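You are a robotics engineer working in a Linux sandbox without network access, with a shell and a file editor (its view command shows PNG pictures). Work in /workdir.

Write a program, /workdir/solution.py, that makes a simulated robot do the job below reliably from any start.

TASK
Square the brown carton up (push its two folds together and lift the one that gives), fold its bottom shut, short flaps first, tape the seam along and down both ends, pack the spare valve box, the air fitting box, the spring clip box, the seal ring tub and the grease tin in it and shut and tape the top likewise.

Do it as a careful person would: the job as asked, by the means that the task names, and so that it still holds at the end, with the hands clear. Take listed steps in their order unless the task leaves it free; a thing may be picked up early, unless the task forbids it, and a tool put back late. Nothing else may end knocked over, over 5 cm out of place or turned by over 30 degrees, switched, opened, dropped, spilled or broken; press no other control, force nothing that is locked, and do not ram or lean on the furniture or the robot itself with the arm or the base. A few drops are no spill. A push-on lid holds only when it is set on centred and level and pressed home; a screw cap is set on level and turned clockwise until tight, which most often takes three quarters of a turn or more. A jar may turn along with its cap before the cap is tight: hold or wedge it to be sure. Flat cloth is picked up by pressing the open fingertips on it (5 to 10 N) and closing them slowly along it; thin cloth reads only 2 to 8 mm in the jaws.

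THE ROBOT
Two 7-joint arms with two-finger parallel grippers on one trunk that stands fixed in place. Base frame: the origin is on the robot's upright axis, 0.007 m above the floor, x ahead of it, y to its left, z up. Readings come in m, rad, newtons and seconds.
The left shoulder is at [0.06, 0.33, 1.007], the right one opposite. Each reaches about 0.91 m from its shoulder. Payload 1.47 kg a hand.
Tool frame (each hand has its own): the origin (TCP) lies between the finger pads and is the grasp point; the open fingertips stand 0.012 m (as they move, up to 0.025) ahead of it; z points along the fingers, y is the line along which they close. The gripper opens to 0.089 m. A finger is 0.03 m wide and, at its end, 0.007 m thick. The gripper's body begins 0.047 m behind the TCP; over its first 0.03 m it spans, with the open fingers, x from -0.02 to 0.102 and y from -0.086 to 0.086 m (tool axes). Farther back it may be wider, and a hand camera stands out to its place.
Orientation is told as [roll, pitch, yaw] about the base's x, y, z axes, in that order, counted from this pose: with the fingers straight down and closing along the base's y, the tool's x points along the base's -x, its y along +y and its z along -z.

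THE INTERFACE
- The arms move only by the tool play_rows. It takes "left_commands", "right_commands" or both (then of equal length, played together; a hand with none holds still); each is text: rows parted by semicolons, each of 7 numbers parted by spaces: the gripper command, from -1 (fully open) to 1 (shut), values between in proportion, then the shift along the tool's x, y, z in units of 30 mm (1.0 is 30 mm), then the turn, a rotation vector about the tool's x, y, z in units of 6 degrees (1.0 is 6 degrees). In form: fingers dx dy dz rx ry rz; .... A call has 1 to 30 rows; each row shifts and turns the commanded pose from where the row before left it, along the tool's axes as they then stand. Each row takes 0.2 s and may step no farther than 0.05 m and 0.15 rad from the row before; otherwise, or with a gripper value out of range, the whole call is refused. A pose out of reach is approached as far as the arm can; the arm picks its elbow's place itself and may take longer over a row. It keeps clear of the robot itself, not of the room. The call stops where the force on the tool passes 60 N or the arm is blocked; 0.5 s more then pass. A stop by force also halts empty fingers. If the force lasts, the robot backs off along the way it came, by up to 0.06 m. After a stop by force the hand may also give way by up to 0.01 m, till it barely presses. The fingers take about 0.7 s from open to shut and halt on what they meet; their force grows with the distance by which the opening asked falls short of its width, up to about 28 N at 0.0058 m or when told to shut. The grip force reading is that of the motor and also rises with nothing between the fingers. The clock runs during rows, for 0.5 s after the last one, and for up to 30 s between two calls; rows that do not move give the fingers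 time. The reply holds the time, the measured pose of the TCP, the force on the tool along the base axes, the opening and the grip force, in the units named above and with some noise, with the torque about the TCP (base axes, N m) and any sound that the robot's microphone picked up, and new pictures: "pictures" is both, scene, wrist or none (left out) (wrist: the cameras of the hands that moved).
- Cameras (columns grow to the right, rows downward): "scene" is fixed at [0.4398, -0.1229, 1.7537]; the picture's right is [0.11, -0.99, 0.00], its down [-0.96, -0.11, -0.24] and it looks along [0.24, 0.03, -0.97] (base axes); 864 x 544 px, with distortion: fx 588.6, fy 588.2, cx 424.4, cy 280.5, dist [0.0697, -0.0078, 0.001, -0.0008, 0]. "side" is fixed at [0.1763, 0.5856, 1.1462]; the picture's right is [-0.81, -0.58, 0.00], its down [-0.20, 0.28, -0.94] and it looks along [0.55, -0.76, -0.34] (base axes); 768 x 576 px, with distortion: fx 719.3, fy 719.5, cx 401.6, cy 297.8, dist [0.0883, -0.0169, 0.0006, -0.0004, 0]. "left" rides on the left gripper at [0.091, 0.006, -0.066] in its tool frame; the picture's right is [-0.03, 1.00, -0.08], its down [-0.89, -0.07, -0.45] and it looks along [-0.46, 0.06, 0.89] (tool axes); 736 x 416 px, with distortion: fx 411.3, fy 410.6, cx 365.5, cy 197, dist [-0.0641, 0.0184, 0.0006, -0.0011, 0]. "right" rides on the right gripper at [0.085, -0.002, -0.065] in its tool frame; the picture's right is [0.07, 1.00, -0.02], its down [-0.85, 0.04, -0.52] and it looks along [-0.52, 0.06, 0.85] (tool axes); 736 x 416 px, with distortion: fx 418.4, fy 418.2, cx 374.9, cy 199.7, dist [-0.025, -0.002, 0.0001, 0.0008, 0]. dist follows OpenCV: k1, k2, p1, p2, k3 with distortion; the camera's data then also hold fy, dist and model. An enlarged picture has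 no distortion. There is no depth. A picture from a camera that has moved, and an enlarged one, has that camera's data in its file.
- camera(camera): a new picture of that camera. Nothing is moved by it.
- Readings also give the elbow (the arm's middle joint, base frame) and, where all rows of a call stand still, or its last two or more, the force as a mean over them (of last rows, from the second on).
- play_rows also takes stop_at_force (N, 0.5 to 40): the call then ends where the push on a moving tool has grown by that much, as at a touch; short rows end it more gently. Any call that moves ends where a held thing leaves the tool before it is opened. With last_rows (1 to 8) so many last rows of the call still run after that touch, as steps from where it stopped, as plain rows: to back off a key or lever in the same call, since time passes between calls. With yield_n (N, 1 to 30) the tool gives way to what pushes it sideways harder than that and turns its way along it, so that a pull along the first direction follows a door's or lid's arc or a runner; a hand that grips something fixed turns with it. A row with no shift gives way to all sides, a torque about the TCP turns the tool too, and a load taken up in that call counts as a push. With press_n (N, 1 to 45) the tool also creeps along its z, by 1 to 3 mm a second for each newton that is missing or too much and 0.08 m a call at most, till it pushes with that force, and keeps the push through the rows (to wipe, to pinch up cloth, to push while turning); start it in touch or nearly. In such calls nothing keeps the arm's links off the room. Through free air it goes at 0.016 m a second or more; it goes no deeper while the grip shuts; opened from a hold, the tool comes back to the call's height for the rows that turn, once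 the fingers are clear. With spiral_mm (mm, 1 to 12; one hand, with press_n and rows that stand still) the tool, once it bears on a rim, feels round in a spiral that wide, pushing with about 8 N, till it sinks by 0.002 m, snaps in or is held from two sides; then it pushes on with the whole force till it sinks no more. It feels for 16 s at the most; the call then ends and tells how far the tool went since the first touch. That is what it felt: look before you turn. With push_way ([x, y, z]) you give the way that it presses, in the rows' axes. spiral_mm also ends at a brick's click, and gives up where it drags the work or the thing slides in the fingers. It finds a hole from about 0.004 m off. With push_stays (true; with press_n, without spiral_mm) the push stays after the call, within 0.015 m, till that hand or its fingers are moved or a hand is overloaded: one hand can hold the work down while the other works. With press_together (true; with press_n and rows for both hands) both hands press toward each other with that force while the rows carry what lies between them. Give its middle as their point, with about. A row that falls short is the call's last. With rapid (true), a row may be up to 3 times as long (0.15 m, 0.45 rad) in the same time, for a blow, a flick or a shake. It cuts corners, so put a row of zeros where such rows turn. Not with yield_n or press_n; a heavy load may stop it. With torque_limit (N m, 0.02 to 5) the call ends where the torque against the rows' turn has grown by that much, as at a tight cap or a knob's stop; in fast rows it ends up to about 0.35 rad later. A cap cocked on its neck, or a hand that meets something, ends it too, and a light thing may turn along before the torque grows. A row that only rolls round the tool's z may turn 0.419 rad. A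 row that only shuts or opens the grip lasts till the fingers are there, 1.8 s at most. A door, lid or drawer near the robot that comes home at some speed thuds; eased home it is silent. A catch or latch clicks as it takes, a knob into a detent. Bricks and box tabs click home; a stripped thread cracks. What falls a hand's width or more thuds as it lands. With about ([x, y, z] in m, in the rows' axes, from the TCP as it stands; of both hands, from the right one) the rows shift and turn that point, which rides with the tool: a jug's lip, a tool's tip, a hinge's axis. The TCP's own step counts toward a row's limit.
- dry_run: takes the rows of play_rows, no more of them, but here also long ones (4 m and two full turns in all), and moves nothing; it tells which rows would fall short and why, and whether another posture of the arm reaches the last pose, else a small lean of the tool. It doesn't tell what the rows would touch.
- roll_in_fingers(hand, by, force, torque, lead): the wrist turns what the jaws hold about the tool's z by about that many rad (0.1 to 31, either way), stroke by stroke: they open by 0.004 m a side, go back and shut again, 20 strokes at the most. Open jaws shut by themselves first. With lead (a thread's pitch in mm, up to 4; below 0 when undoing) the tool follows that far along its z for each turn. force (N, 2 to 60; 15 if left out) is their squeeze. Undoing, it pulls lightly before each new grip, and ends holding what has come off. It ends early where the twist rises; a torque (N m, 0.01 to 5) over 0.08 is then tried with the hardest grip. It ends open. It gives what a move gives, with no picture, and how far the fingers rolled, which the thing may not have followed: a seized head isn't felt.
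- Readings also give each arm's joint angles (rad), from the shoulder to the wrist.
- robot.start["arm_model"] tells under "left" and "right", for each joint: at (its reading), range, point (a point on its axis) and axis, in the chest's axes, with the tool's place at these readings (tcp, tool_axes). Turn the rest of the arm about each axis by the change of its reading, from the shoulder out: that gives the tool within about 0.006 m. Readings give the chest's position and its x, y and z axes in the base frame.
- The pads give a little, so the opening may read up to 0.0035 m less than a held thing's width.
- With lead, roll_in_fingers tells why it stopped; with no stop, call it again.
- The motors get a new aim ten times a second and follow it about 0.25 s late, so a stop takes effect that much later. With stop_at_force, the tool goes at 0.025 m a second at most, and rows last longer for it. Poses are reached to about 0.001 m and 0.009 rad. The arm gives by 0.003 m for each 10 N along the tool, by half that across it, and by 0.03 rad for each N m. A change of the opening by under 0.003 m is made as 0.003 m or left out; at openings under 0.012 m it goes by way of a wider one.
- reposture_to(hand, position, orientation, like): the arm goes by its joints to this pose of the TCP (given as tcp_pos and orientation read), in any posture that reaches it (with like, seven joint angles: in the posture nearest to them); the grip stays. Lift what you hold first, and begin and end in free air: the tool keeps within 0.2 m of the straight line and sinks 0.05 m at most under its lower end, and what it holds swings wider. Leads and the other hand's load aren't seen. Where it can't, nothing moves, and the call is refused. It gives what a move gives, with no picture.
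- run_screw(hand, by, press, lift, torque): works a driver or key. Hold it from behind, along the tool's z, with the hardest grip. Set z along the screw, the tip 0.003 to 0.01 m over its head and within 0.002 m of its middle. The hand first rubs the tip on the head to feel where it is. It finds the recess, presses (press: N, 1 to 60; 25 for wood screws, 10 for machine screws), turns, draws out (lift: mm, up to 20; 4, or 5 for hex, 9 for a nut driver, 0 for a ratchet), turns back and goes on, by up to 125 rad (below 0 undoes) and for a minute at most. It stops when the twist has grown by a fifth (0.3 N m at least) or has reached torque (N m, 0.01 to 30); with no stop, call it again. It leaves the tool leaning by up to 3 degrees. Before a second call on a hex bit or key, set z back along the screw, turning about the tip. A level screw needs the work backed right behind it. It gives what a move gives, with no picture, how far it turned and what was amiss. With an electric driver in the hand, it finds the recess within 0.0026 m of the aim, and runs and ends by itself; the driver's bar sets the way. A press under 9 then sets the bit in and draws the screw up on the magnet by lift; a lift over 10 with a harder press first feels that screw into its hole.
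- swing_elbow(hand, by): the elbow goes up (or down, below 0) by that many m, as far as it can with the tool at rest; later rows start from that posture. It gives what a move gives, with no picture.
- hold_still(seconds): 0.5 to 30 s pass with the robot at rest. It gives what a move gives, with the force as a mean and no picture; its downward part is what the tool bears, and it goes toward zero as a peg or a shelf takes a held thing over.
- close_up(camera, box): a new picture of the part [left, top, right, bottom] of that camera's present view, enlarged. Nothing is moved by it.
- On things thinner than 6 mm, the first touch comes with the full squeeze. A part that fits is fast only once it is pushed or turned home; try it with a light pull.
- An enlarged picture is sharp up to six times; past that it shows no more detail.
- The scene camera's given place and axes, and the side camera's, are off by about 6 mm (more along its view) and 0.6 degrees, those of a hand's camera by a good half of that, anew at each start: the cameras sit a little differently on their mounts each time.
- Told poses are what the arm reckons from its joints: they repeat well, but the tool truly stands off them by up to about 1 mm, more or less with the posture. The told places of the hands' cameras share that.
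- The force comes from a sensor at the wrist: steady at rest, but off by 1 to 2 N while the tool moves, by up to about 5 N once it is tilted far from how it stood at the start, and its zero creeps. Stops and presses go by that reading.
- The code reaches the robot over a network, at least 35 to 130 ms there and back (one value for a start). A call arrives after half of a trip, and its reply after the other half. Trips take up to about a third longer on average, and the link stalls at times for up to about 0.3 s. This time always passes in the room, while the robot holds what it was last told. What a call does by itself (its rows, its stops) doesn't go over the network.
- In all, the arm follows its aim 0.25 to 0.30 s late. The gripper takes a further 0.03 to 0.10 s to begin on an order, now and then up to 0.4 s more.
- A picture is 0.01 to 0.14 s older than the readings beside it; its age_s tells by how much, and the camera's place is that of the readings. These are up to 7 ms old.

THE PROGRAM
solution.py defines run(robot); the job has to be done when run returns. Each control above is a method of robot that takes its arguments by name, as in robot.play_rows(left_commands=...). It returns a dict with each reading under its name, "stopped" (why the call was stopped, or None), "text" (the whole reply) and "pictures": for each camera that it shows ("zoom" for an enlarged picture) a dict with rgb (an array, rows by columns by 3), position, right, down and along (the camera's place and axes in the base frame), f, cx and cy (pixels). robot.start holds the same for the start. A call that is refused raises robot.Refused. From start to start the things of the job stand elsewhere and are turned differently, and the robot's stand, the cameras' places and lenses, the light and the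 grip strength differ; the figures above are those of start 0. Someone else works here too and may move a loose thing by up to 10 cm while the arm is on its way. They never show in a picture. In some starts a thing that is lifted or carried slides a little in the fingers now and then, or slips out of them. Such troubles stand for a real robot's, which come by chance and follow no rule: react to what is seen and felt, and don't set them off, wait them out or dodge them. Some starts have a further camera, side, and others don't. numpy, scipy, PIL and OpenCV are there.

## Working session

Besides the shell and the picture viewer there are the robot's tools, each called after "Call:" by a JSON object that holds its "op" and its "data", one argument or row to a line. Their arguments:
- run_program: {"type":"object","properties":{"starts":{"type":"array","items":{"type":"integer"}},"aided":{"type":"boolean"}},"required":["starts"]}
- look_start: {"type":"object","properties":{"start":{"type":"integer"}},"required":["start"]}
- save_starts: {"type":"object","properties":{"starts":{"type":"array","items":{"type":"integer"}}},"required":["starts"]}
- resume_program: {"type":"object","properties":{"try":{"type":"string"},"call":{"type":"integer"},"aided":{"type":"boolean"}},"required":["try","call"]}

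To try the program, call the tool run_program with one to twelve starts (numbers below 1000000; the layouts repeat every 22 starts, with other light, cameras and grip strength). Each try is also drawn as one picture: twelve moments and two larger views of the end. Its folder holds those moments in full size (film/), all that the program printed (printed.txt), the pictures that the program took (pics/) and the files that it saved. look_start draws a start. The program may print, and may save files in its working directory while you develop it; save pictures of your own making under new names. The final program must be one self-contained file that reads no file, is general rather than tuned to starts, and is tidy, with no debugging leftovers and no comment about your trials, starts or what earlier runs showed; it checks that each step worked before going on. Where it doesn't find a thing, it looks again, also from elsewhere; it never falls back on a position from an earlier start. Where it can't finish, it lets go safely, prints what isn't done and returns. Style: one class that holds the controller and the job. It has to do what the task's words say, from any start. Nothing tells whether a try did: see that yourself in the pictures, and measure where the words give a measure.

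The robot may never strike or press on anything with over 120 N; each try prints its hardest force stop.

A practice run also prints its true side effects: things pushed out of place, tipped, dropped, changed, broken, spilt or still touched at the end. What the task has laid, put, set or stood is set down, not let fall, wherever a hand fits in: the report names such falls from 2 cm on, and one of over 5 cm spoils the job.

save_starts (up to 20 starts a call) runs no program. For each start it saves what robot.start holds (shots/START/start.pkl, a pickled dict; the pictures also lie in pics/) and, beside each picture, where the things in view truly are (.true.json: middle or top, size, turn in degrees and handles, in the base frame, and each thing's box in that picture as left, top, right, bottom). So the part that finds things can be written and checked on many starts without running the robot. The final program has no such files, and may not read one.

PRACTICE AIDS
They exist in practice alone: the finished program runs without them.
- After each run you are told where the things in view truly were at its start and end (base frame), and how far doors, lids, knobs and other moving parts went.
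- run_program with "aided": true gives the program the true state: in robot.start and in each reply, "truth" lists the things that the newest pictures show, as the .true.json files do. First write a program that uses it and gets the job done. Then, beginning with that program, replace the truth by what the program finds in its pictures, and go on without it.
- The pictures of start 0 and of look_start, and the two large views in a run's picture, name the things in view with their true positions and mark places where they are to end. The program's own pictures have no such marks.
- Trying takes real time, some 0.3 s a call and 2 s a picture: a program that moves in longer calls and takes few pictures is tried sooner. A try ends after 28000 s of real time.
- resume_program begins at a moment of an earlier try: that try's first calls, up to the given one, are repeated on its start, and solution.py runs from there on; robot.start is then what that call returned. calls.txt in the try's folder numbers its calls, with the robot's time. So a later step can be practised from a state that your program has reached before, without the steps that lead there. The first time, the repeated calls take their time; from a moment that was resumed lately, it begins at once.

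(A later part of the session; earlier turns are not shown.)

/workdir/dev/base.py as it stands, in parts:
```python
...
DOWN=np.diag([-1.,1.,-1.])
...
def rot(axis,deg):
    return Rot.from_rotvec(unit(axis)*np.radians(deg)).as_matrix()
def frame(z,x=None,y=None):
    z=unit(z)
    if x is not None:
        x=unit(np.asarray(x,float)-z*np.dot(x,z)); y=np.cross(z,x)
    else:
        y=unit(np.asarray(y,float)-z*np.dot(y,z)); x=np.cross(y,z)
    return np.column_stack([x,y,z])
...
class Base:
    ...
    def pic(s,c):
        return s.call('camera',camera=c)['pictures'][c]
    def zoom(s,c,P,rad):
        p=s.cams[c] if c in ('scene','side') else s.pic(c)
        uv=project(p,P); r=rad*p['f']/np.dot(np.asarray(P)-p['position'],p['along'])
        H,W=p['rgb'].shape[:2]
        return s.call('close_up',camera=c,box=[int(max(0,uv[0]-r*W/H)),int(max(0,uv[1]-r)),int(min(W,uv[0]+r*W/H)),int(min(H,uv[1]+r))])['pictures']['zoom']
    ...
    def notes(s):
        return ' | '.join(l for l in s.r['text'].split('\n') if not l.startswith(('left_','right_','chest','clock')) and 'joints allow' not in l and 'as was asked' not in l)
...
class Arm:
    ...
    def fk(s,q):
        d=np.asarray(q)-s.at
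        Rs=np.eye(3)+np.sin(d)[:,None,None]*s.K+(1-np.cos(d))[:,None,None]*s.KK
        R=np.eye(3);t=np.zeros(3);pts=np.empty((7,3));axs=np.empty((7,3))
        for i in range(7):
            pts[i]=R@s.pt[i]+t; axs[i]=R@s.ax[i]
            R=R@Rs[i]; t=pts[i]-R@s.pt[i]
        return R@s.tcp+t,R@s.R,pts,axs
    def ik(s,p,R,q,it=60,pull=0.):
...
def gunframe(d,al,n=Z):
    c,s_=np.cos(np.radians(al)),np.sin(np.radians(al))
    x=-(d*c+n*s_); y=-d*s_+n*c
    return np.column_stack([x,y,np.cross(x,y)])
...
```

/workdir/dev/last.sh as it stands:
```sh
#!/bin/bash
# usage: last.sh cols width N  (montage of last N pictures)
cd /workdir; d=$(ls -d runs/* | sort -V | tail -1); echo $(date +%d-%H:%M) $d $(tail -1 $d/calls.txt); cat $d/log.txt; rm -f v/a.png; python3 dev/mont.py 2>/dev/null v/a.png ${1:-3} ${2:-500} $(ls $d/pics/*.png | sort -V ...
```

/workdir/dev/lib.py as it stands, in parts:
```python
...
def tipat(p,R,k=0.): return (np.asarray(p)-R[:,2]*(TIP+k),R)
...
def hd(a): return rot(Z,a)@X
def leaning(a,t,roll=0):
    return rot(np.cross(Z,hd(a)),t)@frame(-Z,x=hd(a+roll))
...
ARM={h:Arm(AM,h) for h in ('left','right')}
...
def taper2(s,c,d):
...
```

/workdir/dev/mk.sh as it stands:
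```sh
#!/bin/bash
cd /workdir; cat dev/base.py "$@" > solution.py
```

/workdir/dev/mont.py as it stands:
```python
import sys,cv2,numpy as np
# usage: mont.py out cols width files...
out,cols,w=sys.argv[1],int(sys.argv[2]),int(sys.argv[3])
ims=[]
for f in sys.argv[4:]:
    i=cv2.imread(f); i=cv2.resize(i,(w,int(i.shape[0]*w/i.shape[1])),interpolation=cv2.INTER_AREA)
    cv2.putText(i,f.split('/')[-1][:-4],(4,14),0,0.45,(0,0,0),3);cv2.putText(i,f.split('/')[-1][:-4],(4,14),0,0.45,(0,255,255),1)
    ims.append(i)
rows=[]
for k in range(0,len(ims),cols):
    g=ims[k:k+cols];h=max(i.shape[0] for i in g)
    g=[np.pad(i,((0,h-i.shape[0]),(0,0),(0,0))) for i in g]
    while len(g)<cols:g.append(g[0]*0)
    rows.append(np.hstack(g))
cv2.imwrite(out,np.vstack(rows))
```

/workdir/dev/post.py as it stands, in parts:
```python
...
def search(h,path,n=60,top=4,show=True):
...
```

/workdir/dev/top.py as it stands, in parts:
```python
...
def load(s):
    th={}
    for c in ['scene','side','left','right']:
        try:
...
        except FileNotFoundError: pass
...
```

View /workdir/v/a.png

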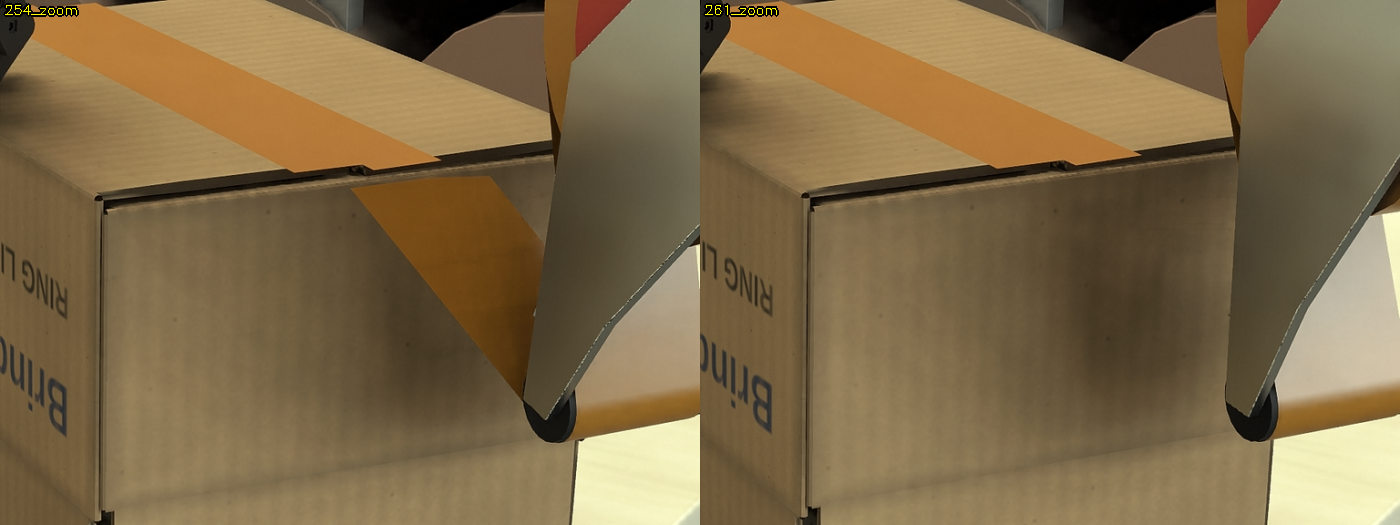

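```bash
cd /workdir && cat > dev/e10.py <<'EOF'
def main(s):
    c=np.array([.628,-.1065,.942]); d=hd(152); o=hd(60)
    s.pic('right')
    cal,go=taper2(s,c,d); cal()
    go(.15,-.015,35)
    for a in (.13,.128,.126,.124,.122):
        go(a,-.015,35,quiet=True); print(s.notes()); go(a,-.025,35)
        if 'rip' in s.notes(): break
    go(a,-.04,35);go(a,-.055,35); go(a,-.075,35)
    go(.17,-.075,35,t=-.06)
    s.zoom('side',c+d*.12-Z*.03,.08)
EOF
dev/mk.sh dev/lib.py dev/e10.py
```

```text
(no output)
```

Call:
{"op": "resume_program", "data": {
  "try": "runs/029_start0",
  "call": 211,
  "aided": true
}}

```text
start 0: the program ran to its end; ended at 363 s after 11 calls; force stops 0; side effects: sp carton back bottom is still touched; sp gun is still touched; picture: runs/030_start0/film.png
truly, at the start (base frame, m): brown carton middle [0.663, -0.14, 0.755], turned -93.0 degrees; spare valve box middle [0.867, 0.066, 0.772], turned 9.0 degrees; brown carton inside top [0.618, -0.138, 0.841], turned -93.0 degrees; air fitting box middle [0.684, 0.23, 0.77], turned -161.0 degrees; spring clip box middle [0.73, 0.094, 0.768], turned 33.0 degrees; seal ring tub middle [0.617, 0.053, 0.773], turned -44.0 degrees; grease tin middle [0.535, 0.214, 0.769], turned -116.0 degrees; brown carton back bottom flap middle [0.56, -0.305, 0.764], turned to 0.0 degrees (shut 90.0, open 0.0); brown carton front bottom flap middle [0.569, -0.135, 0.755], turned to 0.0 degrees (shut 90.0, open 0.0); brown carton right bottom flap middle [0.562, -0.34, 0.758], turned to -0.0 degrees (shut 90.0, open 0.0); brown carton left bottom flap middle [0.575, -0.1, 0.761], turned to 0.0 degrees (shut 90.0, open 0.0); brown carton back wall middle [0.654, -0.31, 0.764], turned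 to 178.0 degrees (shut 90.0, open 0.0); brown carton left wall middle [0.664, -0.105, 0.761], turned to 2.0 degrees (shut 90.0, open 0.0); brown carton back top flap middle [0.747, -0.315, 0.764], turned to 0.0 degrees (shut 90.0, open 0.0)
truly, at the end (base frame, m): brown carton middle [0.586, -0.182, 0.889], turned -28.0 degrees; spare valve box middle [0.8, 0.3, 0.772], turned 0.0 degrees; brown carton inside top [0.627, -0.106, 0.934], turned -28.0 degrees; air fitting box middle [0.684, 0.23, 0.77], turned -161.0 degrees; spring clip box middle [0.68, 0.35, 0.768], turned 0.0 degrees; seal ring tub middle [0.561, 0.32, 0.773], turned -24.0 degrees; grease tin middle [0.535, 0.214, 0.769], turned -116.0 degrees; brown carton back bottom flap middle [0.654, -0.07, 0.94], turned to 90.5 degrees (shut 90.0, open 0.0); red tape gun middle [0.372, -0.038, 0.989], turned -29.0 degrees; brown carton back wall middle [0.674, -0.032, 0.889], turned to 92.3 degrees (shut 90.0, open 0.0); brown carton right bottom flap middle [0.701, -0.144, 0.928], turned to 101.2 degrees (shut 90.0, open 0.0); brown carton front bottom flap middle [0.607, -0.144, 0.94], turned to 90.5 degrees (shut 90.0, open 0.0); brown carton left bottom flap middle [0.559, -0.071, 0.926], turned to 102.9 degrees (shut 90.0, open 0.0); brown carton right wall middle [0.737, -0.165, 0.889], turned to 87.7 degrees (shut 90.0, open 0.0); brown carton left wall middle [0.523, -0.049, 0.889], turned to 87.7 degrees (shut 90.0, open 0.0); brown carton back top flap middle [0.674, -0.033, 0.795], turned to 1.4 degrees (shut 90.0, open 0.0)
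truly, parts that move: brown carton back bottom flap turns from 90 (shut) to 0 (open) degrees: 0 at the start, 0 to 90.5 on the way, 90.5 at the end; brown carton front bottom flap turns from 90 (shut) to 0 (open) degrees: 0 at the start, 0 to 90.6 on the way, 90.5 at the end; brown carton right bottom flap turns from 90 (shut) to 0 (open) degrees: -0 at the start, -0 to 101.2 on the way, 101.2 at the end; brown carton left bottom flap turns from 90 (shut) to 0 (open) degrees: 0 at the start, 0 to 103 on the way, 102.9 at the end; brown carton back wall turns from 90 (shut) to 0 (open) degrees: 178 at the start, 92.3 to 178 on the way, 92.3 at the end; brown carton left wall turns from 90 (shut) to 0 (open) degrees: 2 at the start, 2 to 87.7 on the way, 87.7 at the end; brown carton back top flap turns from 90 (shut) to 0 (open) degrees: 0 at the start, 0 to 1.4 on the way, 1.4 at the end; brown carton right wall turns from 90 (shut) to 0 (open) degrees: 87.7 at the start, 87.7 to 87.7 on the way, 87.7 at the end
```

```bash
cd /workdir && dev/last.sh 1 600 1
```

```text
04-13:20 runs/030_start0 222 363.1 s close_up
in hand -189.1 33.1 18.6 0.1 -29.1 0.3
4 150 -15 35 | at 150 -1 -16 al 35 tilt 90 | F -1.5 0.4 -7.6 | M -0.41 0.19 0.08 | o 22.0 

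6 130 -25 35 | at 135 -1 -28 al 36 tilt 90 | F 1.7 1.1 -7.8 | M -0.41 0.61 0.08 | o 22.0 heard: rip
7 130 -40 35 | at 135 1 -43 al 36 tilt 90 | F 1.8 1.0 -7.7 | M -0.48 0.66 0.18 | o 22.0 
8 130 -55 35 | at 135 -0 -57 al 36 tilt 90 | F 1.3 0.8 -7.4 | M -0.47 0.60 0.19 | o 22.0 
9 130 -75 35 | at 135 -1 -77 al 36 tilt 90 | F 2.0 0.8 -7.5 | M -0.44 0.68 0.16 | o 22.0 
10 170 -75 35 | at 172 -60 -76 al 35 tilt 90 | F -1.7 0.7 -7.3 | M -0.38 0.22 0.15 | o 22.0 
```

View /workdir/v/a.png

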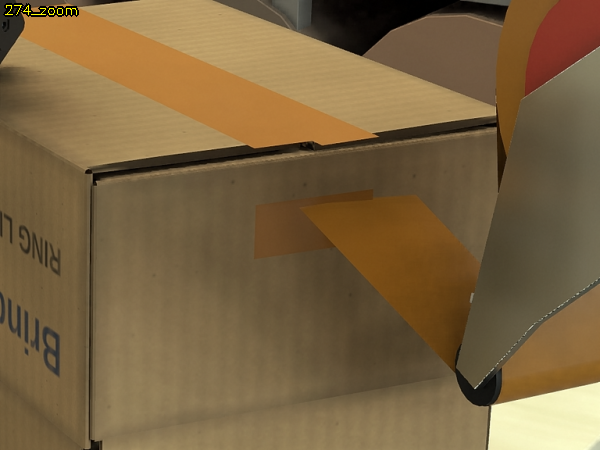

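```bash
cd /workdir && cat > dev/e10.py <<'EOF'
def main(s):
    c=np.array([.628,-.1065,.942]); d=hd(152); o=hd(60)
    s.pic('right')
    cal,go=taper2(s,c,d); cal()
    go(.15,-.015,35)
    for a in (.131,.13,.129,.128,.127,.126,.124,.122):
        go(a,-.012,35)
        if 'rip' in s.notes(): break
    a=.126
    for z in (-.025,-.035,-.042,-.049,-.056,-.063,-.07,-.08): go(a,z,35)
    go(.17,-.075,35,t=-.06)
    s.zoom('side',c+d*.12-Z*.03,.08)
    for al in (45,55,65,75): 
        go(.17,-.075,al,t=-.06)
EOF
dev/mk.sh dev/lib.py dev/e10.py
```

```text
(no output)
```

Call:
{"op": "resume_program", "data": {
  "try": "runs/030_start0",
  "call": 222,
  "aided": true
}}

```text
start 0: the program ran to its end; ended at 385 s after 19 calls; force stops 0; side effects: sp carton back bottom is still touched; sp gun is still touched; picture: runs/031_start0/film.png
truly, at the start (base frame, m): brown carton middle [0.663, -0.14, 0.755], turned -93.0 degrees; spare valve box middle [0.867, 0.066, 0.772], turned 9.0 degrees; brown carton inside top [0.618, -0.138, 0.841], turned -93.0 degrees; air fitting box middle [0.684, 0.23, 0.77], turned -161.0 degrees; spring clip box middle [0.73, 0.094, 0.768], turned 33.0 degrees; seal ring tub middle [0.617, 0.053, 0.773], turned -44.0 degrees; grease tin middle [0.535, 0.214, 0.769], turned -116.0 degrees; brown carton back bottom flap middle [0.56, -0.305, 0.764], turned to 0.0 degrees (shut 90.0, open 0.0); brown carton front bottom flap middle [0.569, -0.135, 0.755], turned to 0.0 degrees (shut 90.0, open 0.0); brown carton right bottom flap middle [0.562, -0.34, 0.758], turned to -0.0 degrees (shut 90.0, open 0.0); brown carton left bottom flap middle [0.575, -0.1, 0.761], turned to 0.0 degrees (shut 90.0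, open 0.0); brown carton back wall middle [0.654, -0.31, 0.764], turned to 178.0 degrees (shut 90.0, open 0.0); brown carton left wall middle [0.664, -0.105, 0.761], turned to 2.0 degrees (shut 90.0, open 0.0); brown carton back top flap middle [0.747, -0.315, 0.764], turned to 0.0 degrees (shut 90.0, open 0.0)
truly, at the end (base frame, m): brown carton middle [0.591, -0.184, 0.889], turned -27.0 degrees; spare valve box middle [0.8, 0.3, 0.772], turned 0.0 degrees; brown carton inside top [0.63, -0.107, 0.934], turned -27.0 degrees; air fitting box middle [0.684, 0.23, 0.77], turned -161.0 degrees; spring clip box middle [0.68, 0.35, 0.768], turned 0.0 degrees; seal ring tub middle [0.561, 0.32, 0.773], turned -24.0 degrees; grease tin middle [0.535, 0.214, 0.769], turned -116.0 degrees; brown carton back bottom flap middle [0.655, -0.07, 0.94], turned to 90.5 degrees (shut 90.0, open 0.0); red tape gun middle [0.457, -0.08, 1.02], turned -27.0 degrees; brown carton back wall middle [0.675, -0.032, 0.889], turned to 92.2 degrees (shut 90.0, open 0.0); brown carton right bottom flap middle [0.704, -0.142, 0.928], turned to 101.2 degrees (shut 90.0, open 0.0); brown carton front bottom flap middle [0.61, -0.146, 0.94], turned to 90.5 degrees (shut 90.0, open 0.0); brown carton left bottom flap middle [0.561, -0.074, 0.926], turned to 102.9 degrees (shut 90.0, open 0.0); brown carton right wall middle [0.742, -0.163, 0.889], turned to 87.8 degrees (shut 90.0, open 0.0); brown carton left wall middle [0.524, -0.053, 0.889], turned to 87.8 degrees (shut 90.0, open 0.0); brown carton back top flap middle [0.675, -0.032, 0.795], turned to -0.1 degrees (shut 90.0, open 0.0)
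truly, parts that move: brown carton back bottom flap turns from 90 (shut) to 0 (open) degrees: 0 at the start, 0 to 90.5 on the way, 90.5 at the end; brown carton front bottom flap turns from 90 (shut) to 0 (open) degrees: 0 at the start, 0 to 90.5 on the way, 90.5 at the end; brown carton right bottom flap turns from 90 (shut) to 0 (open) degrees: -0 at the start, -0 to 101.2 on the way, 101.2 at the end; brown carton left bottom flap turns from 90 (shut) to 0 (open) degrees: 0 at the start, 0 to 102.9 on the way, 102.9 at the end; brown carton back wall turns from 90 (shut) to 0 (open) degrees: 178 at the start, 92.2 to 178 on the way, 92.2 at the end; brown carton left wall turns from 90 (shut) to 0 (open) degrees: 2 at the start, 2 to 87.8 on the way, 87.8 at the end; brown carton back top flap turns from 90 (shut) to 0 (open) degrees: 0 at the start, -0.1 to 1.4 on the way, -0.1 at the end; brown carton right wall turns from 90 (shut) to 0 (open) degrees: 87.7 at the start, 87.7 to 87.8 on the way, 87.8 at the end
```

```bash
cd /workdir && dev/last.sh 1 600 1
```

```text
04-13:22 runs/031_start0 241 384.8 s play_rows
in hand -188.5 33.4 18.7 0.0 -28.9 0.1
4 150 -15 35 | at 153 1 -16 al 36 tilt 90 | F -1.5 0.7 -7.7 | M -0.44 0.18 0.10 | o 22.0 
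5 131 -12 35 | at 135 1 -14 al 36 tilt 90 | F -0.2 0.8 -7.8 | M -0.42 0.40 0.10 | o 22.0 heard: rip
6 126 -25 35 | at 135 4 -29 al 37 tilt 90 | F 4.9 1.3 -6.8 | M -0.43 0.98 0.16 | o 22.0 heard: rip
7 126 -35 35 | at 135 4 -39 al 37 tilt 90 | F 4.5 1.1 -7.2 | M -0.47 0.94 0.18 | o 22.0 
8 126 -42 35 | at 135 4 -46 al 37 tilt 90 | F 4.5 0.6 -7.1 | M -0.48 0.93 0.20 | o 22.0 heard: rip
9 126 -49 35 | at 135 4 -52 al 37 tilt 90 | F 4.4 1.1 -6.9 | M -0.46 0.92 0.18 | o 22.0 
10 126 -56 35 | at 135 4 -59 al 37 tilt 90 | F 4.2 0.6 -6.7 | M -0.44 0.91 0.21 | o 22.0 
11 126 -63 35 | at 133 4 -65 al 36 tilt 90 | F 4.3 1.0 -7.0 | M -0.48 0.90 0.20 | o 22.0 
12 126 -70 35 | at 135 4 -73 al 37 tilt 90 | F 4.0 0.8 -7.0 | M -0.47 0.89 0.21 | o 22.0 
13 126 -80 35 | at 135 4 -83 al 37 tilt 90 | F 4.1 1.0 -7.1 | M -0.45 0.91 0.19 | o 22.0 
14 170 -75 35 | at 170 -61 -74 al 35 tilt 90 | F -1.3 0.3 -7.5 | M -0.42 0.19 0.11 | o 22.0 
16 170 -75 45 | at 172 -60 -76 al 45 tilt 90 | F -1.5 -0.0 -7.4 | M -0.40 0.21 0.13 | o 22.0 
17 170 -75 55 | at 172 -58 -76 al 55 tilt 90 | F -1.5 0.6 -7.6 | M -0.41 0.22 0.13 | o 22.0 
18 170 -75 65 | at 171 -57 -75 al 65 tilt 90 | F -1.1 0.5 -7.7 | M -0.42 0.20 0.10 | o 22.0 
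19 170 -75 75 | at 177 -56 -72 al 76 tilt 90 | F 6.2 0.6 -0.4 | M -0.40 0.59 0.09 | o 22.0 
```

View /workdir/v/a.png

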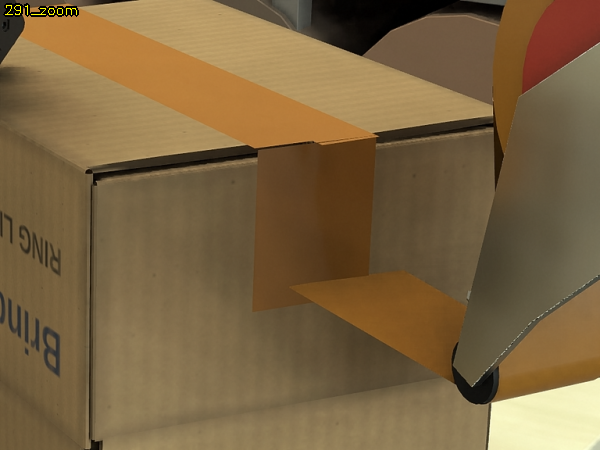

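```bash
cd /workdir
cat dev/top.py dev/util.py dev/post.py dev/mock.py; ls shots/0 shots/0/pics; python3 -c "
import json;print(json.load(open('shots/0/pics/000_scene.true.json'))[:2] if isinstance(json.load(open('shots/0/pics/000_scene.true.json')),list) else json.load(open('shots/0/pics/000_scene.true.json')).keys())"
```

```text
import sys; sys.path.insert(0,'dev')
from base import *
import pickle,json
def load(s):
    th={}
    for c in ['scene','side','left','right']:
        try:
            for t in json.load(open(f'/workdir/shots/{s}/pics/000_{c}.true.json'))['things']: th[t['name']]=t
        except FileNotFoundError: pass
    return pickle.load(open(f'/workdir/shots/{s}/start.pkl','rb')),th
def ortho(pic,z,x0=.35,x1=1.1,y0=-.85,y1=.6,res=.0034):
    xs=np.arange(x1,x0,-res);ys=np.arange(y1,y0,-res)
    P=np.stack(np.broadcast_arrays(xs[:,None],ys[None,:],z),-1)
    uv=project(pic,P).astype(np.float32)
    return cv2.remap(pic['rgb'],uv[...,0],uv[...,1],cv2.INTER_LINEAR)
if __name__=='__main__':
    ims=[]
    for s in range(22):
        st,th=load(s); z=th['grease tin']['foot_top_z'][0]
        im=ortho(st['pictures']['scene'],z).copy()
        for x in (.5,.7,.9): cv2.line(im,(0,int((1.1-x)/.0034)),(999,int((1.1-x)/.0034)),(0,255,255),1)
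        for y in (-.4,0,.4): cv2.line(im,(int((.6-y)/.0034),0),(int((.6-y)/.0034),999),(0,255,255),1)
        cv2.putText(im,str(s),(5,20),0,.7,(255,0,0),2); ims.append(im)
        g=th.get('red tape gun',{})
        print(s,z,g.get('centre'),g.get('size'),g.get('yaw'),st['left_tcp_pos'],st['right_tcp_pos'],st['left_orientation'],st['right_joint angles'])
    ims+=[ims[0]*0]*2
    cv2.imwrite('v/a.png',np.vstack([np.hstack(ims[j:j+4]) for j in range(0,24,4)])[:,:,::-1])
import sys,json,glob,pickle; sys.path.insert(0,'/workdir/dev')
from base import *
from top import load
def lp(f):
    f=f.replace('.png','').replace('.json','')
    p={k:(np.array(v) if isinstance(v,list) else v) for k,v in json.load(open(f+'.json')).items()}
    p['rgb']=cv2.imread(f+'.png')[:,:,::-1].copy(); return p
def sample(pic,P):
    uv=project(pic,P).astype(np.float32); return cv2.remap(pic['rgb'],uv[...,0],uv[...,1],cv2.INTER_CUBIC)
def plane(pic,o,ex,ey,xr,yr,res,grid=.01):
    xs=np.arange(xr[0],xr[1],res); ys=np.arange(yr[1],yr[0],-res)
    im=sample(pic,np.asarray(o)+xs[None,:,None]*ex+ys[:,None,None]*ey)
    if grid:
        for x in np.arange(np.ceil(xr[0]/grid),xr[1]/grid)*grid:
            for y in np.arange(np.ceil(yr[0]/grid),yr[1]/grid)*grid:
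                big=abs(round(x/grid))%5==0 and abs(round(y/grid))%5==0
                c=(int(round((x-xr[0])/res)),int(round((yr[1]-y)/res)))
                cv2.circle(im,c,2 if big else 1,(0,0,255) if big else (0,255,255),-1)
                if big: cv2.putText(im,'%d,%d'%(round(x*1e3),round(y*1e3)),c,0,.4,(0,0,255),1)
    return im
def save(f,im): cv2.imwrite(f,im[:,:,::-1] if im.ndim==3 else im)
import sys; sys.path.insert(0,'/workdir/dev')
from util import *
ST,_=load(0); ARM={h:Arm(ST,h) for h in ('left','right')}
def dense(path,dp=.02,da=.1):
    out=[path[0]]
    for (p,R),(q,Q) in zip(path,path[1:]):
        p=np.array(p);q=np.array(q); rv=Rot.from_matrix(R.T@Q).as_rotvec()
        n=max(1,int(np.ceil(max(np.linalg.norm(q-p)/dp,np.linalg.norm(rv)/da))))
        out+=[(p+(q-p)*k/n,R@Rot.from_rotvec(rv*k/n).as_matrix()) for k in range(1,n+1)]
    return out
def follow(h,path,q):
    A=ARM[h]; qs=[]
    for p,R in path:
        q,e=A.ik(np.array(p),R,q,30)
        if e>1e-3: return None
        qs.append(q)
    return np.array(qs)
def search(h,path,n=60,top=4,show=True):
    A=ARM[h]; path=dense(path); res=[]
    for q in A.sols(np.array(path[0][0]),path[0][1],n):
        qs=follow(h,path,q)
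        if qs is None: continue
        m=min(A.margin(x) for x in qs); step=np.abs(np.diff(qs,axis=0)).max() if len(qs)>1 else 0
        P=np.array([A.fk(x)[2] for x in qs]); sg=1 if h=='left' else -1
        ez=P[:,3,2].min(); wz=P[:,4,2].min(); ey=(P[:,3,1]*sg).min()
        sc=min(m,.6)-2*max(0,step-.15)-3*max(0,1.05-ez)-3*max(0,.22-ey)-.1*np.abs(qs[:,[0,2]]).max()
        res.append((sc,m,step,ez,wz,ey,qs))
    res.sort(key=lambda r:-r[0])
    if show:
        print(h,len(res))
        for r in res[:top]: print('  sc %.2f marg %.2f step %.2f ez %.2f wz %.2f ey %.2f'%r[:6],r[6][0].round(2).tolist(),'->',r[6][-1].round(1).tolist())
    return res
"""kinematic stand-in: python3 dev/mock.py [start] runs solution.py"""
import sys; sys.path.insert(0,'/workdir/dev')
from util import *
class Mock:
    class Refused(Exception): pass
    def __init__(s,n,q=None):
        st,th=load(n); s.st=st; s.th=list(th.values())
        s.A={h:Arm(st,h) for h in ('left','right')}
        s.q=q or {h:np.array(st[h+'_joint angles']) for h in s.A}; s.o={h:.0888 for h in s.A}; s.t=0
        s.start=s.reply(); s.start['pictures']=st['pictures']; s.start['arm_model']=st['arm_model']; s.n=0
    def reply(s,text=''):
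        r={'clock':s.t,'stopped':None,'text':text,'truth':s.th,'chest axes':s.st['chest axes'],'chest position':s.st['chest position'],'pictures':dict(s.st['pictures'],zoom=s.st['pictures']['scene'])}
        for h in s.A:
            p,R,pts,_=s.A[h].fk(s.q[h])
            r.update({h+'_tcp_pos':p.tolist(),h+'_orientation':Rot.from_matrix(R@DOWN).as_euler('xyz'),h+'_wrist_force':[0,0,0],h+'_mean force':[0,0,0],h+'_moment':[0,0,0],h+'_opening':s.o[h],h+'_finger_force':0,h+'_joint angles':s.q[h].round(2).tolist(),h+'_elbow':pts[3]})
        return r
    def play_rows(s,left_commands=None,right_commands=None,**k):
        text=''
        for h,c in (('left',left_commands),('right',right_commands)):
            if not c: continue
            p,R=s.A[h].fk(s.q[h])[:2]
            for i,row in enumerate(c.split(';')):
                v=np.array(row.split(),float); assert np.linalg.norm(v[1:4])*.03<=.05 and np.linalg.norm(v[4:])*np.radians(6)<=.15
                p=p+R@v[1:4]*.03; R=R@Rot.from_rotvec(v[4:]*np.radians(6)).as_matrix(); s.o[h]=(1-v[0])*.0444
                q,e=s.A[h].ik(p,R,s.q[h])
                if e>.002: text='%s hand out of reach row %d err %.3f q %s'%(h,i,e,q.round(2)); break
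                if np.abs(q-s.q[h]).max()>.5: print('   !jump',h,i,s.q[h].round(2),q.round(2))
                s.q[h]=q
        s.t+=.2*(i+1)+.5
        return s.reply(text)
    def reposture_to(s,hand,position,orientation,like=None):
        R=Rot.from_euler('xyz',orientation).as_matrix()@DOWN
        q,e=s.A[hand].ik(np.array(position),R,s.q[hand] if like is None else like,200)
        if e>.002: raise s.Refused('no ik %s'%q)
        s.q[hand]=q; return s.reply()
    def camera(s,**k): return s.reply()
    close_up=hold_still=swing_elbow=camera
if __name__=='__main__':
    ns={}; exec(open('/workdir/solution.py').read(),ns); ns['logto']=lambda:None
    ns['run'](Mock(int(sys.argv[1]) if len(sys.argv)>1 else 0))
shots/0:
pics
start.pkl

shots/0/pics:
000_left.json
000_left.png
000_left.true.json
000_right.json
000_right.png
000_right.true.json
000_scene.json
000_scene.png
000_scene.true.json
000_side.json
000_side.png
000_side.true.json
dict_keys(['time_s', 'things'])
```

```bash
cd /workdir && python3 dev/top.py >/dev/null
```

```text
(no output)
```

View /workdir/v/a.png

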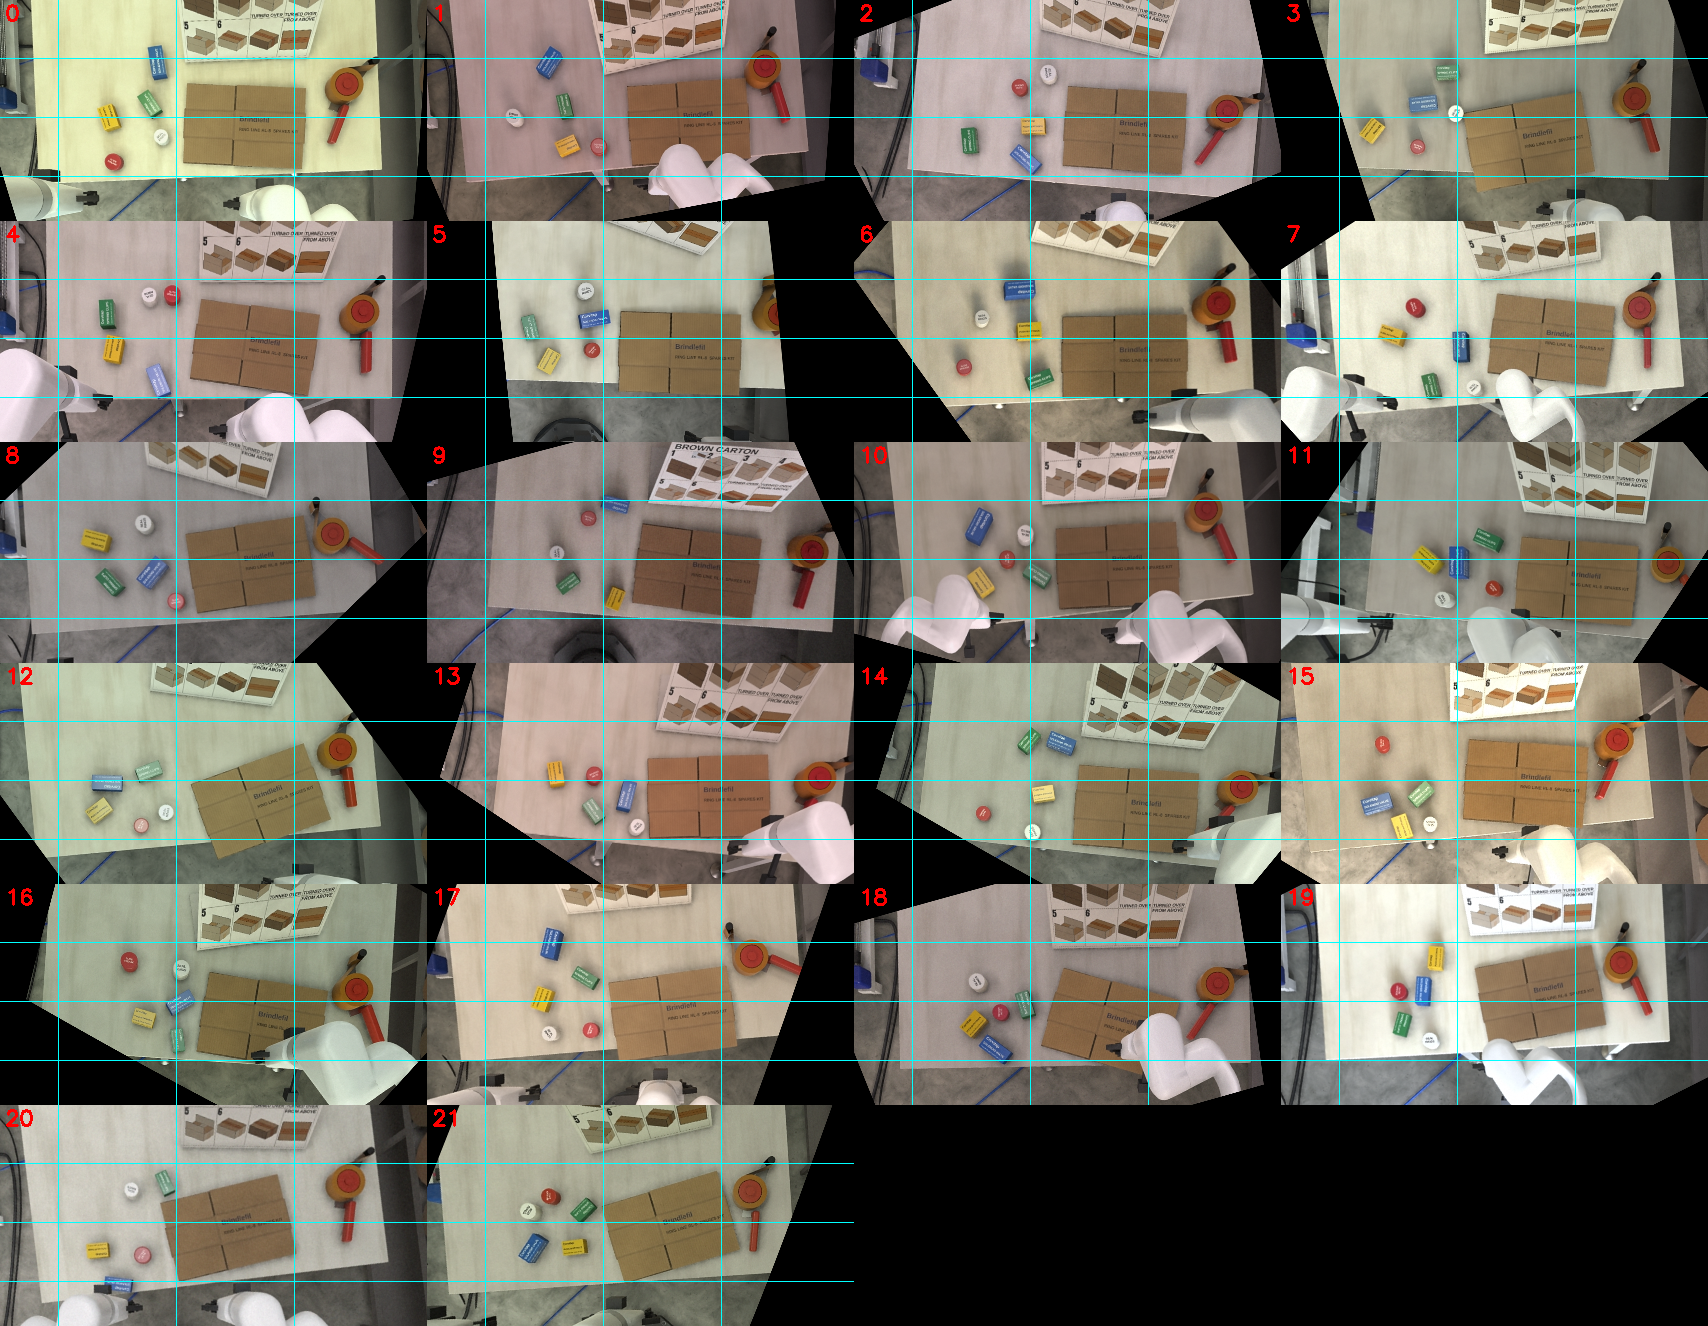

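```bash
cd /workdir && cat > dev/cap.py <<'EOF'
from post import *
exec(open('/workdir/dev/lib.py').read().split('AM=')[0])
def balls(h,q,gunp=None):
    p,R,P,A=ARM[h].fk(q)
    e1=P[1]+A[2]*((P[3]-P[1])@A[2]); e2=P[4]+A[4]*((P[3]-P[4])@A[4]); w=P[6]+A[6]*((P[5]-P[6])@A[6])
    T=lambda x,y,z:p+R@[x,y,z]
    seg=[(P[1],e1,.065),(e1,P[3],.075),(P[3],e2,.065),(e2,P[4],.055),(P[4],w,.055),(w,P[6],.045),(P[6],T(0,0,-.09),.05),(T(0,0,-.05),T(0,0,.01),.018),(T(0,-.04,-.05),T(0,.04,-.05),.02),(T(.05,0,-.11),T(.09,0,-.083),.025)]
    if gunp is not None:
        c,G=gunp; seg+=[(c+G@[-.17,.033,0],c+G@[-.28,.033,0],.02),(c+G@[-.102,.06,0],c+G@[-.102,.06,0],.06),(c,c+G@[-.06,.02,0],.03)]
    return np.array([[*(a+(b-a)*k),r] for a,b,r in seg for k in np.linspace(0,1,int(np.linalg.norm(b-a)/.03)+2)])
def gap(a,b): return (np.linalg.norm(a[:,None,:3]-b[None,:,:3],axis=2)-a[:,None,3]-b[None,:,3]).min()
EOF
cat > dev/k5.py <<'EOF'
from cap import *
import itertools
for gt,psi,cx,cy,af in itertools.product((30,42),(90,110,130,150),(.6,.68),(-.15,-.03),(90,)):
    Rg=rot(Y,-gt)@rot(Z,180)@DOWN; c=np.array([cx,cy,.945]); d=hd(psi); o=hd(psi-90)
    W=[(-.16,-.055,af),(-.135,.011,af),(-.04,.011,85),(.06,.011,55),(.135,.011,38),(.135,-.055,38),(.135,-.055,52),(.17,-.055,52)]
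    gp=[(c+d*a+Z*z,gunframe(d,al)) for a,z,al in W]
    path=[(p+G@[-.187,.033,.005],G@Rg) for p,G in gp]
    res=search('right',path,n=14,show=False)
    if not res: print(gt,psi,cx,cy,'none'); continue
    r=res[0]; qs=r[6]
    pl=tipat(c+d*.07,rot(o,-20)@frame(-Z,x=o)); q1,e1=ARM['left'].ik(*pl,[0.4, 0.4, 0.3, 1.7, -0.3, 0.7, 1.9-(150-psi)/57],200)
    pl=tipat(c+o*.03,leaning(90,30)); q2,e2=ARM['left'].ik(*pl,[0.2, 0.7, 0.4, 1.2, 0.4, 1.0, 1.8],200)
    i=np.argmin([np.linalg.norm(ARM['right'].fk(q)[0]-path[2][0]) for q in qs]); j=np.argmin([np.linalg.norm(ARM['right'].fk(q)[0]-path[4][0]) for q in qs])
    print(gt,psi,cx,cy,'marg %.2f step %.2f ez %.2f ey %.2f'%(r[1],r[2],r[3],r[5]),'gap %.3f %.3f %.3f'%(gap(balls('left',q1),balls('right',qs[i],gp[2])),gap(balls('left',q2),balls('right',qs[j],gp[4])),gap(balls('left',q2),balls('right',qs[-1],gp[-1]))),'e %.3f %.3f'%(e1,e2),qs[0].round(1).tolist())
EOF
cd dev && time python3 k5.py
```

```text
30 90 0.6 -0.15 marg 0.75 step 0.19 ez 1.21 ey 0.14 gap 0.062 -0.066 -0.050 e 0.000 0.000 [0.7, -0.3, -0.9, 2.3, -1.7, 0.0, -1.7]
30 90 0.6 -0.03 none
30 90 0.68 -0.15 marg 0.61 step 0.16 ez 1.14 ey 0.17 gap 0.062 -0.093 -0.099 e 0.000 0.028 [-1.6, 0.6, 1.6, 2.1, -1.7, 0.4, -1.9]
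30 90 0.68 -0.03 none
30 110 0.6 -0.15 marg 0.26 step 0.08 ez 1.23 ey 0.22 gap 0.062 -0.024 0.008 e 0.000 0.000 [1.5, -0.7, -1.5, 2.2, -1.2, 0.1, -2.8]
30 110 0.6 -0.03 marg 0.64 step 0.10 ez 1.20 ey 0.11 gap 0.062 -0.044 -0.014 e 0.000 0.000 [-1.4, 0.5, 1.5, 2.1, -1.6, 0.1, -2.1]
30 110 0.68 -0.15 marg 0.20 step 0.11 ez 1.20 ey 0.27 gap 0.062 -0.064 -0.037 e 0.000 0.024 [-1.3, 0.8, 1.4, 1.9, -1.2, 0.2, -2.8]
30 110 0.68 -0.03 marg 0.54 step 0.09 ez 1.17 ey 0.17 gap 0.062 -0.074 -0.056 e 0.000 0.000 [-1.0, 0.7, 1.2, 1.8, -1.4, 0.2, -2.4]
30 130 0.6 -0.15 marg 0.67 step 0.15 ez 1.18 ey 0.14 gap 0.062 0.004 0.019 e 0.000 0.000 [-0.4, 0.7, 0.3, 1.1, -2.2, -0.9, -1.4]
30 130 0.6 -0.03 marg 0.60 step 0.11 ez 1.08 ey 0.10 gap 0.062 0.012 0.031 e 0.000 0.000 [-0.8, 0.4, 1.1, 1.9, 0.8, 0.2, 1.8]
30 130 0.68 -0.15 marg 0.15 step 0.20 ez 1.24 ey 0.16 gap 0.062 -0.037 -0.024 e 0.000 0.016 [2.7, -0.5, -2.6, 1.5, 0.9, 0.6, 1.7]
30 130 0.68 -0.03 marg 0.76 step 0.12 ez 1.11 ey 0.07 gap 0.062 -0.020 -0.001 e 0.000 0.000 [0.8, 0.7, -1.0, 1.4, 1.7, 0.9, 1.7]
30 150 0.6 -0.15 marg 0.39 step 0.29 ez 1.21 ey 0.28 gap 0.062 0.056 0.059 e 0.000 0.000 [0.1, 0.5, -0.4, 1.4, 1.3, 1.2, 1.4]
30 150 0.6 -0.03 marg 0.62 step 0.41 ez 1.24 ey 0.26 gap 0.062 0.051 0.059 e 0.000 0.000 [0.3, 0.5, -0.3, 1.4, 1.3, 1.0, 1.5]
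30 150 0.68 -0.15 marg 0.12 step 0.25 ez 1.13 ey 0.29 gap 0.062 0.051 0.053 e 0.000 0.006 [0.0, 1.0, -0.4, 0.7, 1.3, 1.3, 1.7]
30 150 0.68 -0.03 marg 0.63 step 0.18 ez 1.13 ey 0.23 gap 0.062 0.049 0.059 e 0.000 0.000 [-0.3, 1.0, 0.9, 0.8, 0.2, 0.8, 2.0]
42 90 0.6 -0.15 marg 0.52 step 0.15 ez 1.17 ey 0.10 gap 0.062 -0.085 -0.079 e 0.000 0.000 [1.0, -0.5, -1.0, 2.3, -1.0, 0.3, -2.5]
42 90 0.6 -0.03 none
42 90 0.68 -0.15 none
42 90 0.68 -0.03 none
42 110 0.6 -0.15 marg 0.22 step 0.08 ez 1.19 ey 0.18 gap 0.062 -0.054 -0.024 e 0.000 0.000 [-1.5, 0.9, 1.8, 2.0, -1.2, 0.6, -2.8]
42 110 0.6 -0.03 marg 0.49 step 0.20 ez 1.17 ey 0.14 gap 0.062 -0.073 -0.047 e 0.000 0.000 [-1.3, 0.8, 1.7, 2.0, -1.3, 0.6, -2.5]
42 110 0.68 -0.15 marg 0.12 step 0.12 ez 1.18 ey 0.24 gap 0.062 -0.083 -0.064 e 0.000 0.024 [-1.2, 0.9, 1.5, 1.7, -1.1, 0.6, -2.9]
42 110 0.68 -0.03 marg 0.35 step 0.12 ez 1.14 ey 0.12 gap 0.062 -0.083 -0.078 e 0.000 0.000 [-1.0, 0.8, 1.4, 1.7, -1.2, 0.6, -2.7]
42 130 0.6 -0.15 marg 0.55 step 0.24 ez 1.04 ey 0.12 gap 0.062 0.004 0.019 e 0.000 0.000 [-1.0, 0.4, 1.1, 1.8, 0.3, 0.6, 2.2]
42 130 0.6 -0.03 marg 0.42 step 0.10 ez 1.00 ey 0.08 gap 0.062 0.012 0.031 e 0.000 0.000 [1.2, 0.7, -1.4, 1.7, 1.5, 1.1, 1.8]
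42 130 0.68 -0.15 marg 0.43 step 0.11 ez 1.17 ey 0.11 gap 0.062 -0.037 -0.024 e 0.000 0.016 [-0.7, 0.7, 0.9, 1.4, 0.0, 0.7, 2.3]
42 130 0.68 -0.03 marg 0.51 step 0.09 ez 1.02 ey 0.05 gap 0.062 -0.020 -0.001 e 0.000 0.000 [0.8, 0.9, -1.3, 1.3, 1.6, 1.2, 1.9]
42 150 0.6 -0.15 marg 0.25 step 0.18 ez 1.23 ey 0.30 gap 0.062 0.056 0.059 e 0.000 0.000 [0.2, 0.6, -0.5, 1.2, 1.1, 1.2, 1.6]
42 150 0.6 -0.03 marg 0.76 step 0.25 ez 1.15 ey 0.19 gap 0.062 0.051 0.059 e 0.000 0.000 [-0.5, 0.7, 0.9, 1.3, 0.1, 0.8, 2.2]
42 150 0.68 -0.15 none
42 150 0.68 -0.03 none
real	0m5.975s
user	0m6.134s
sys	0m0.032s
```

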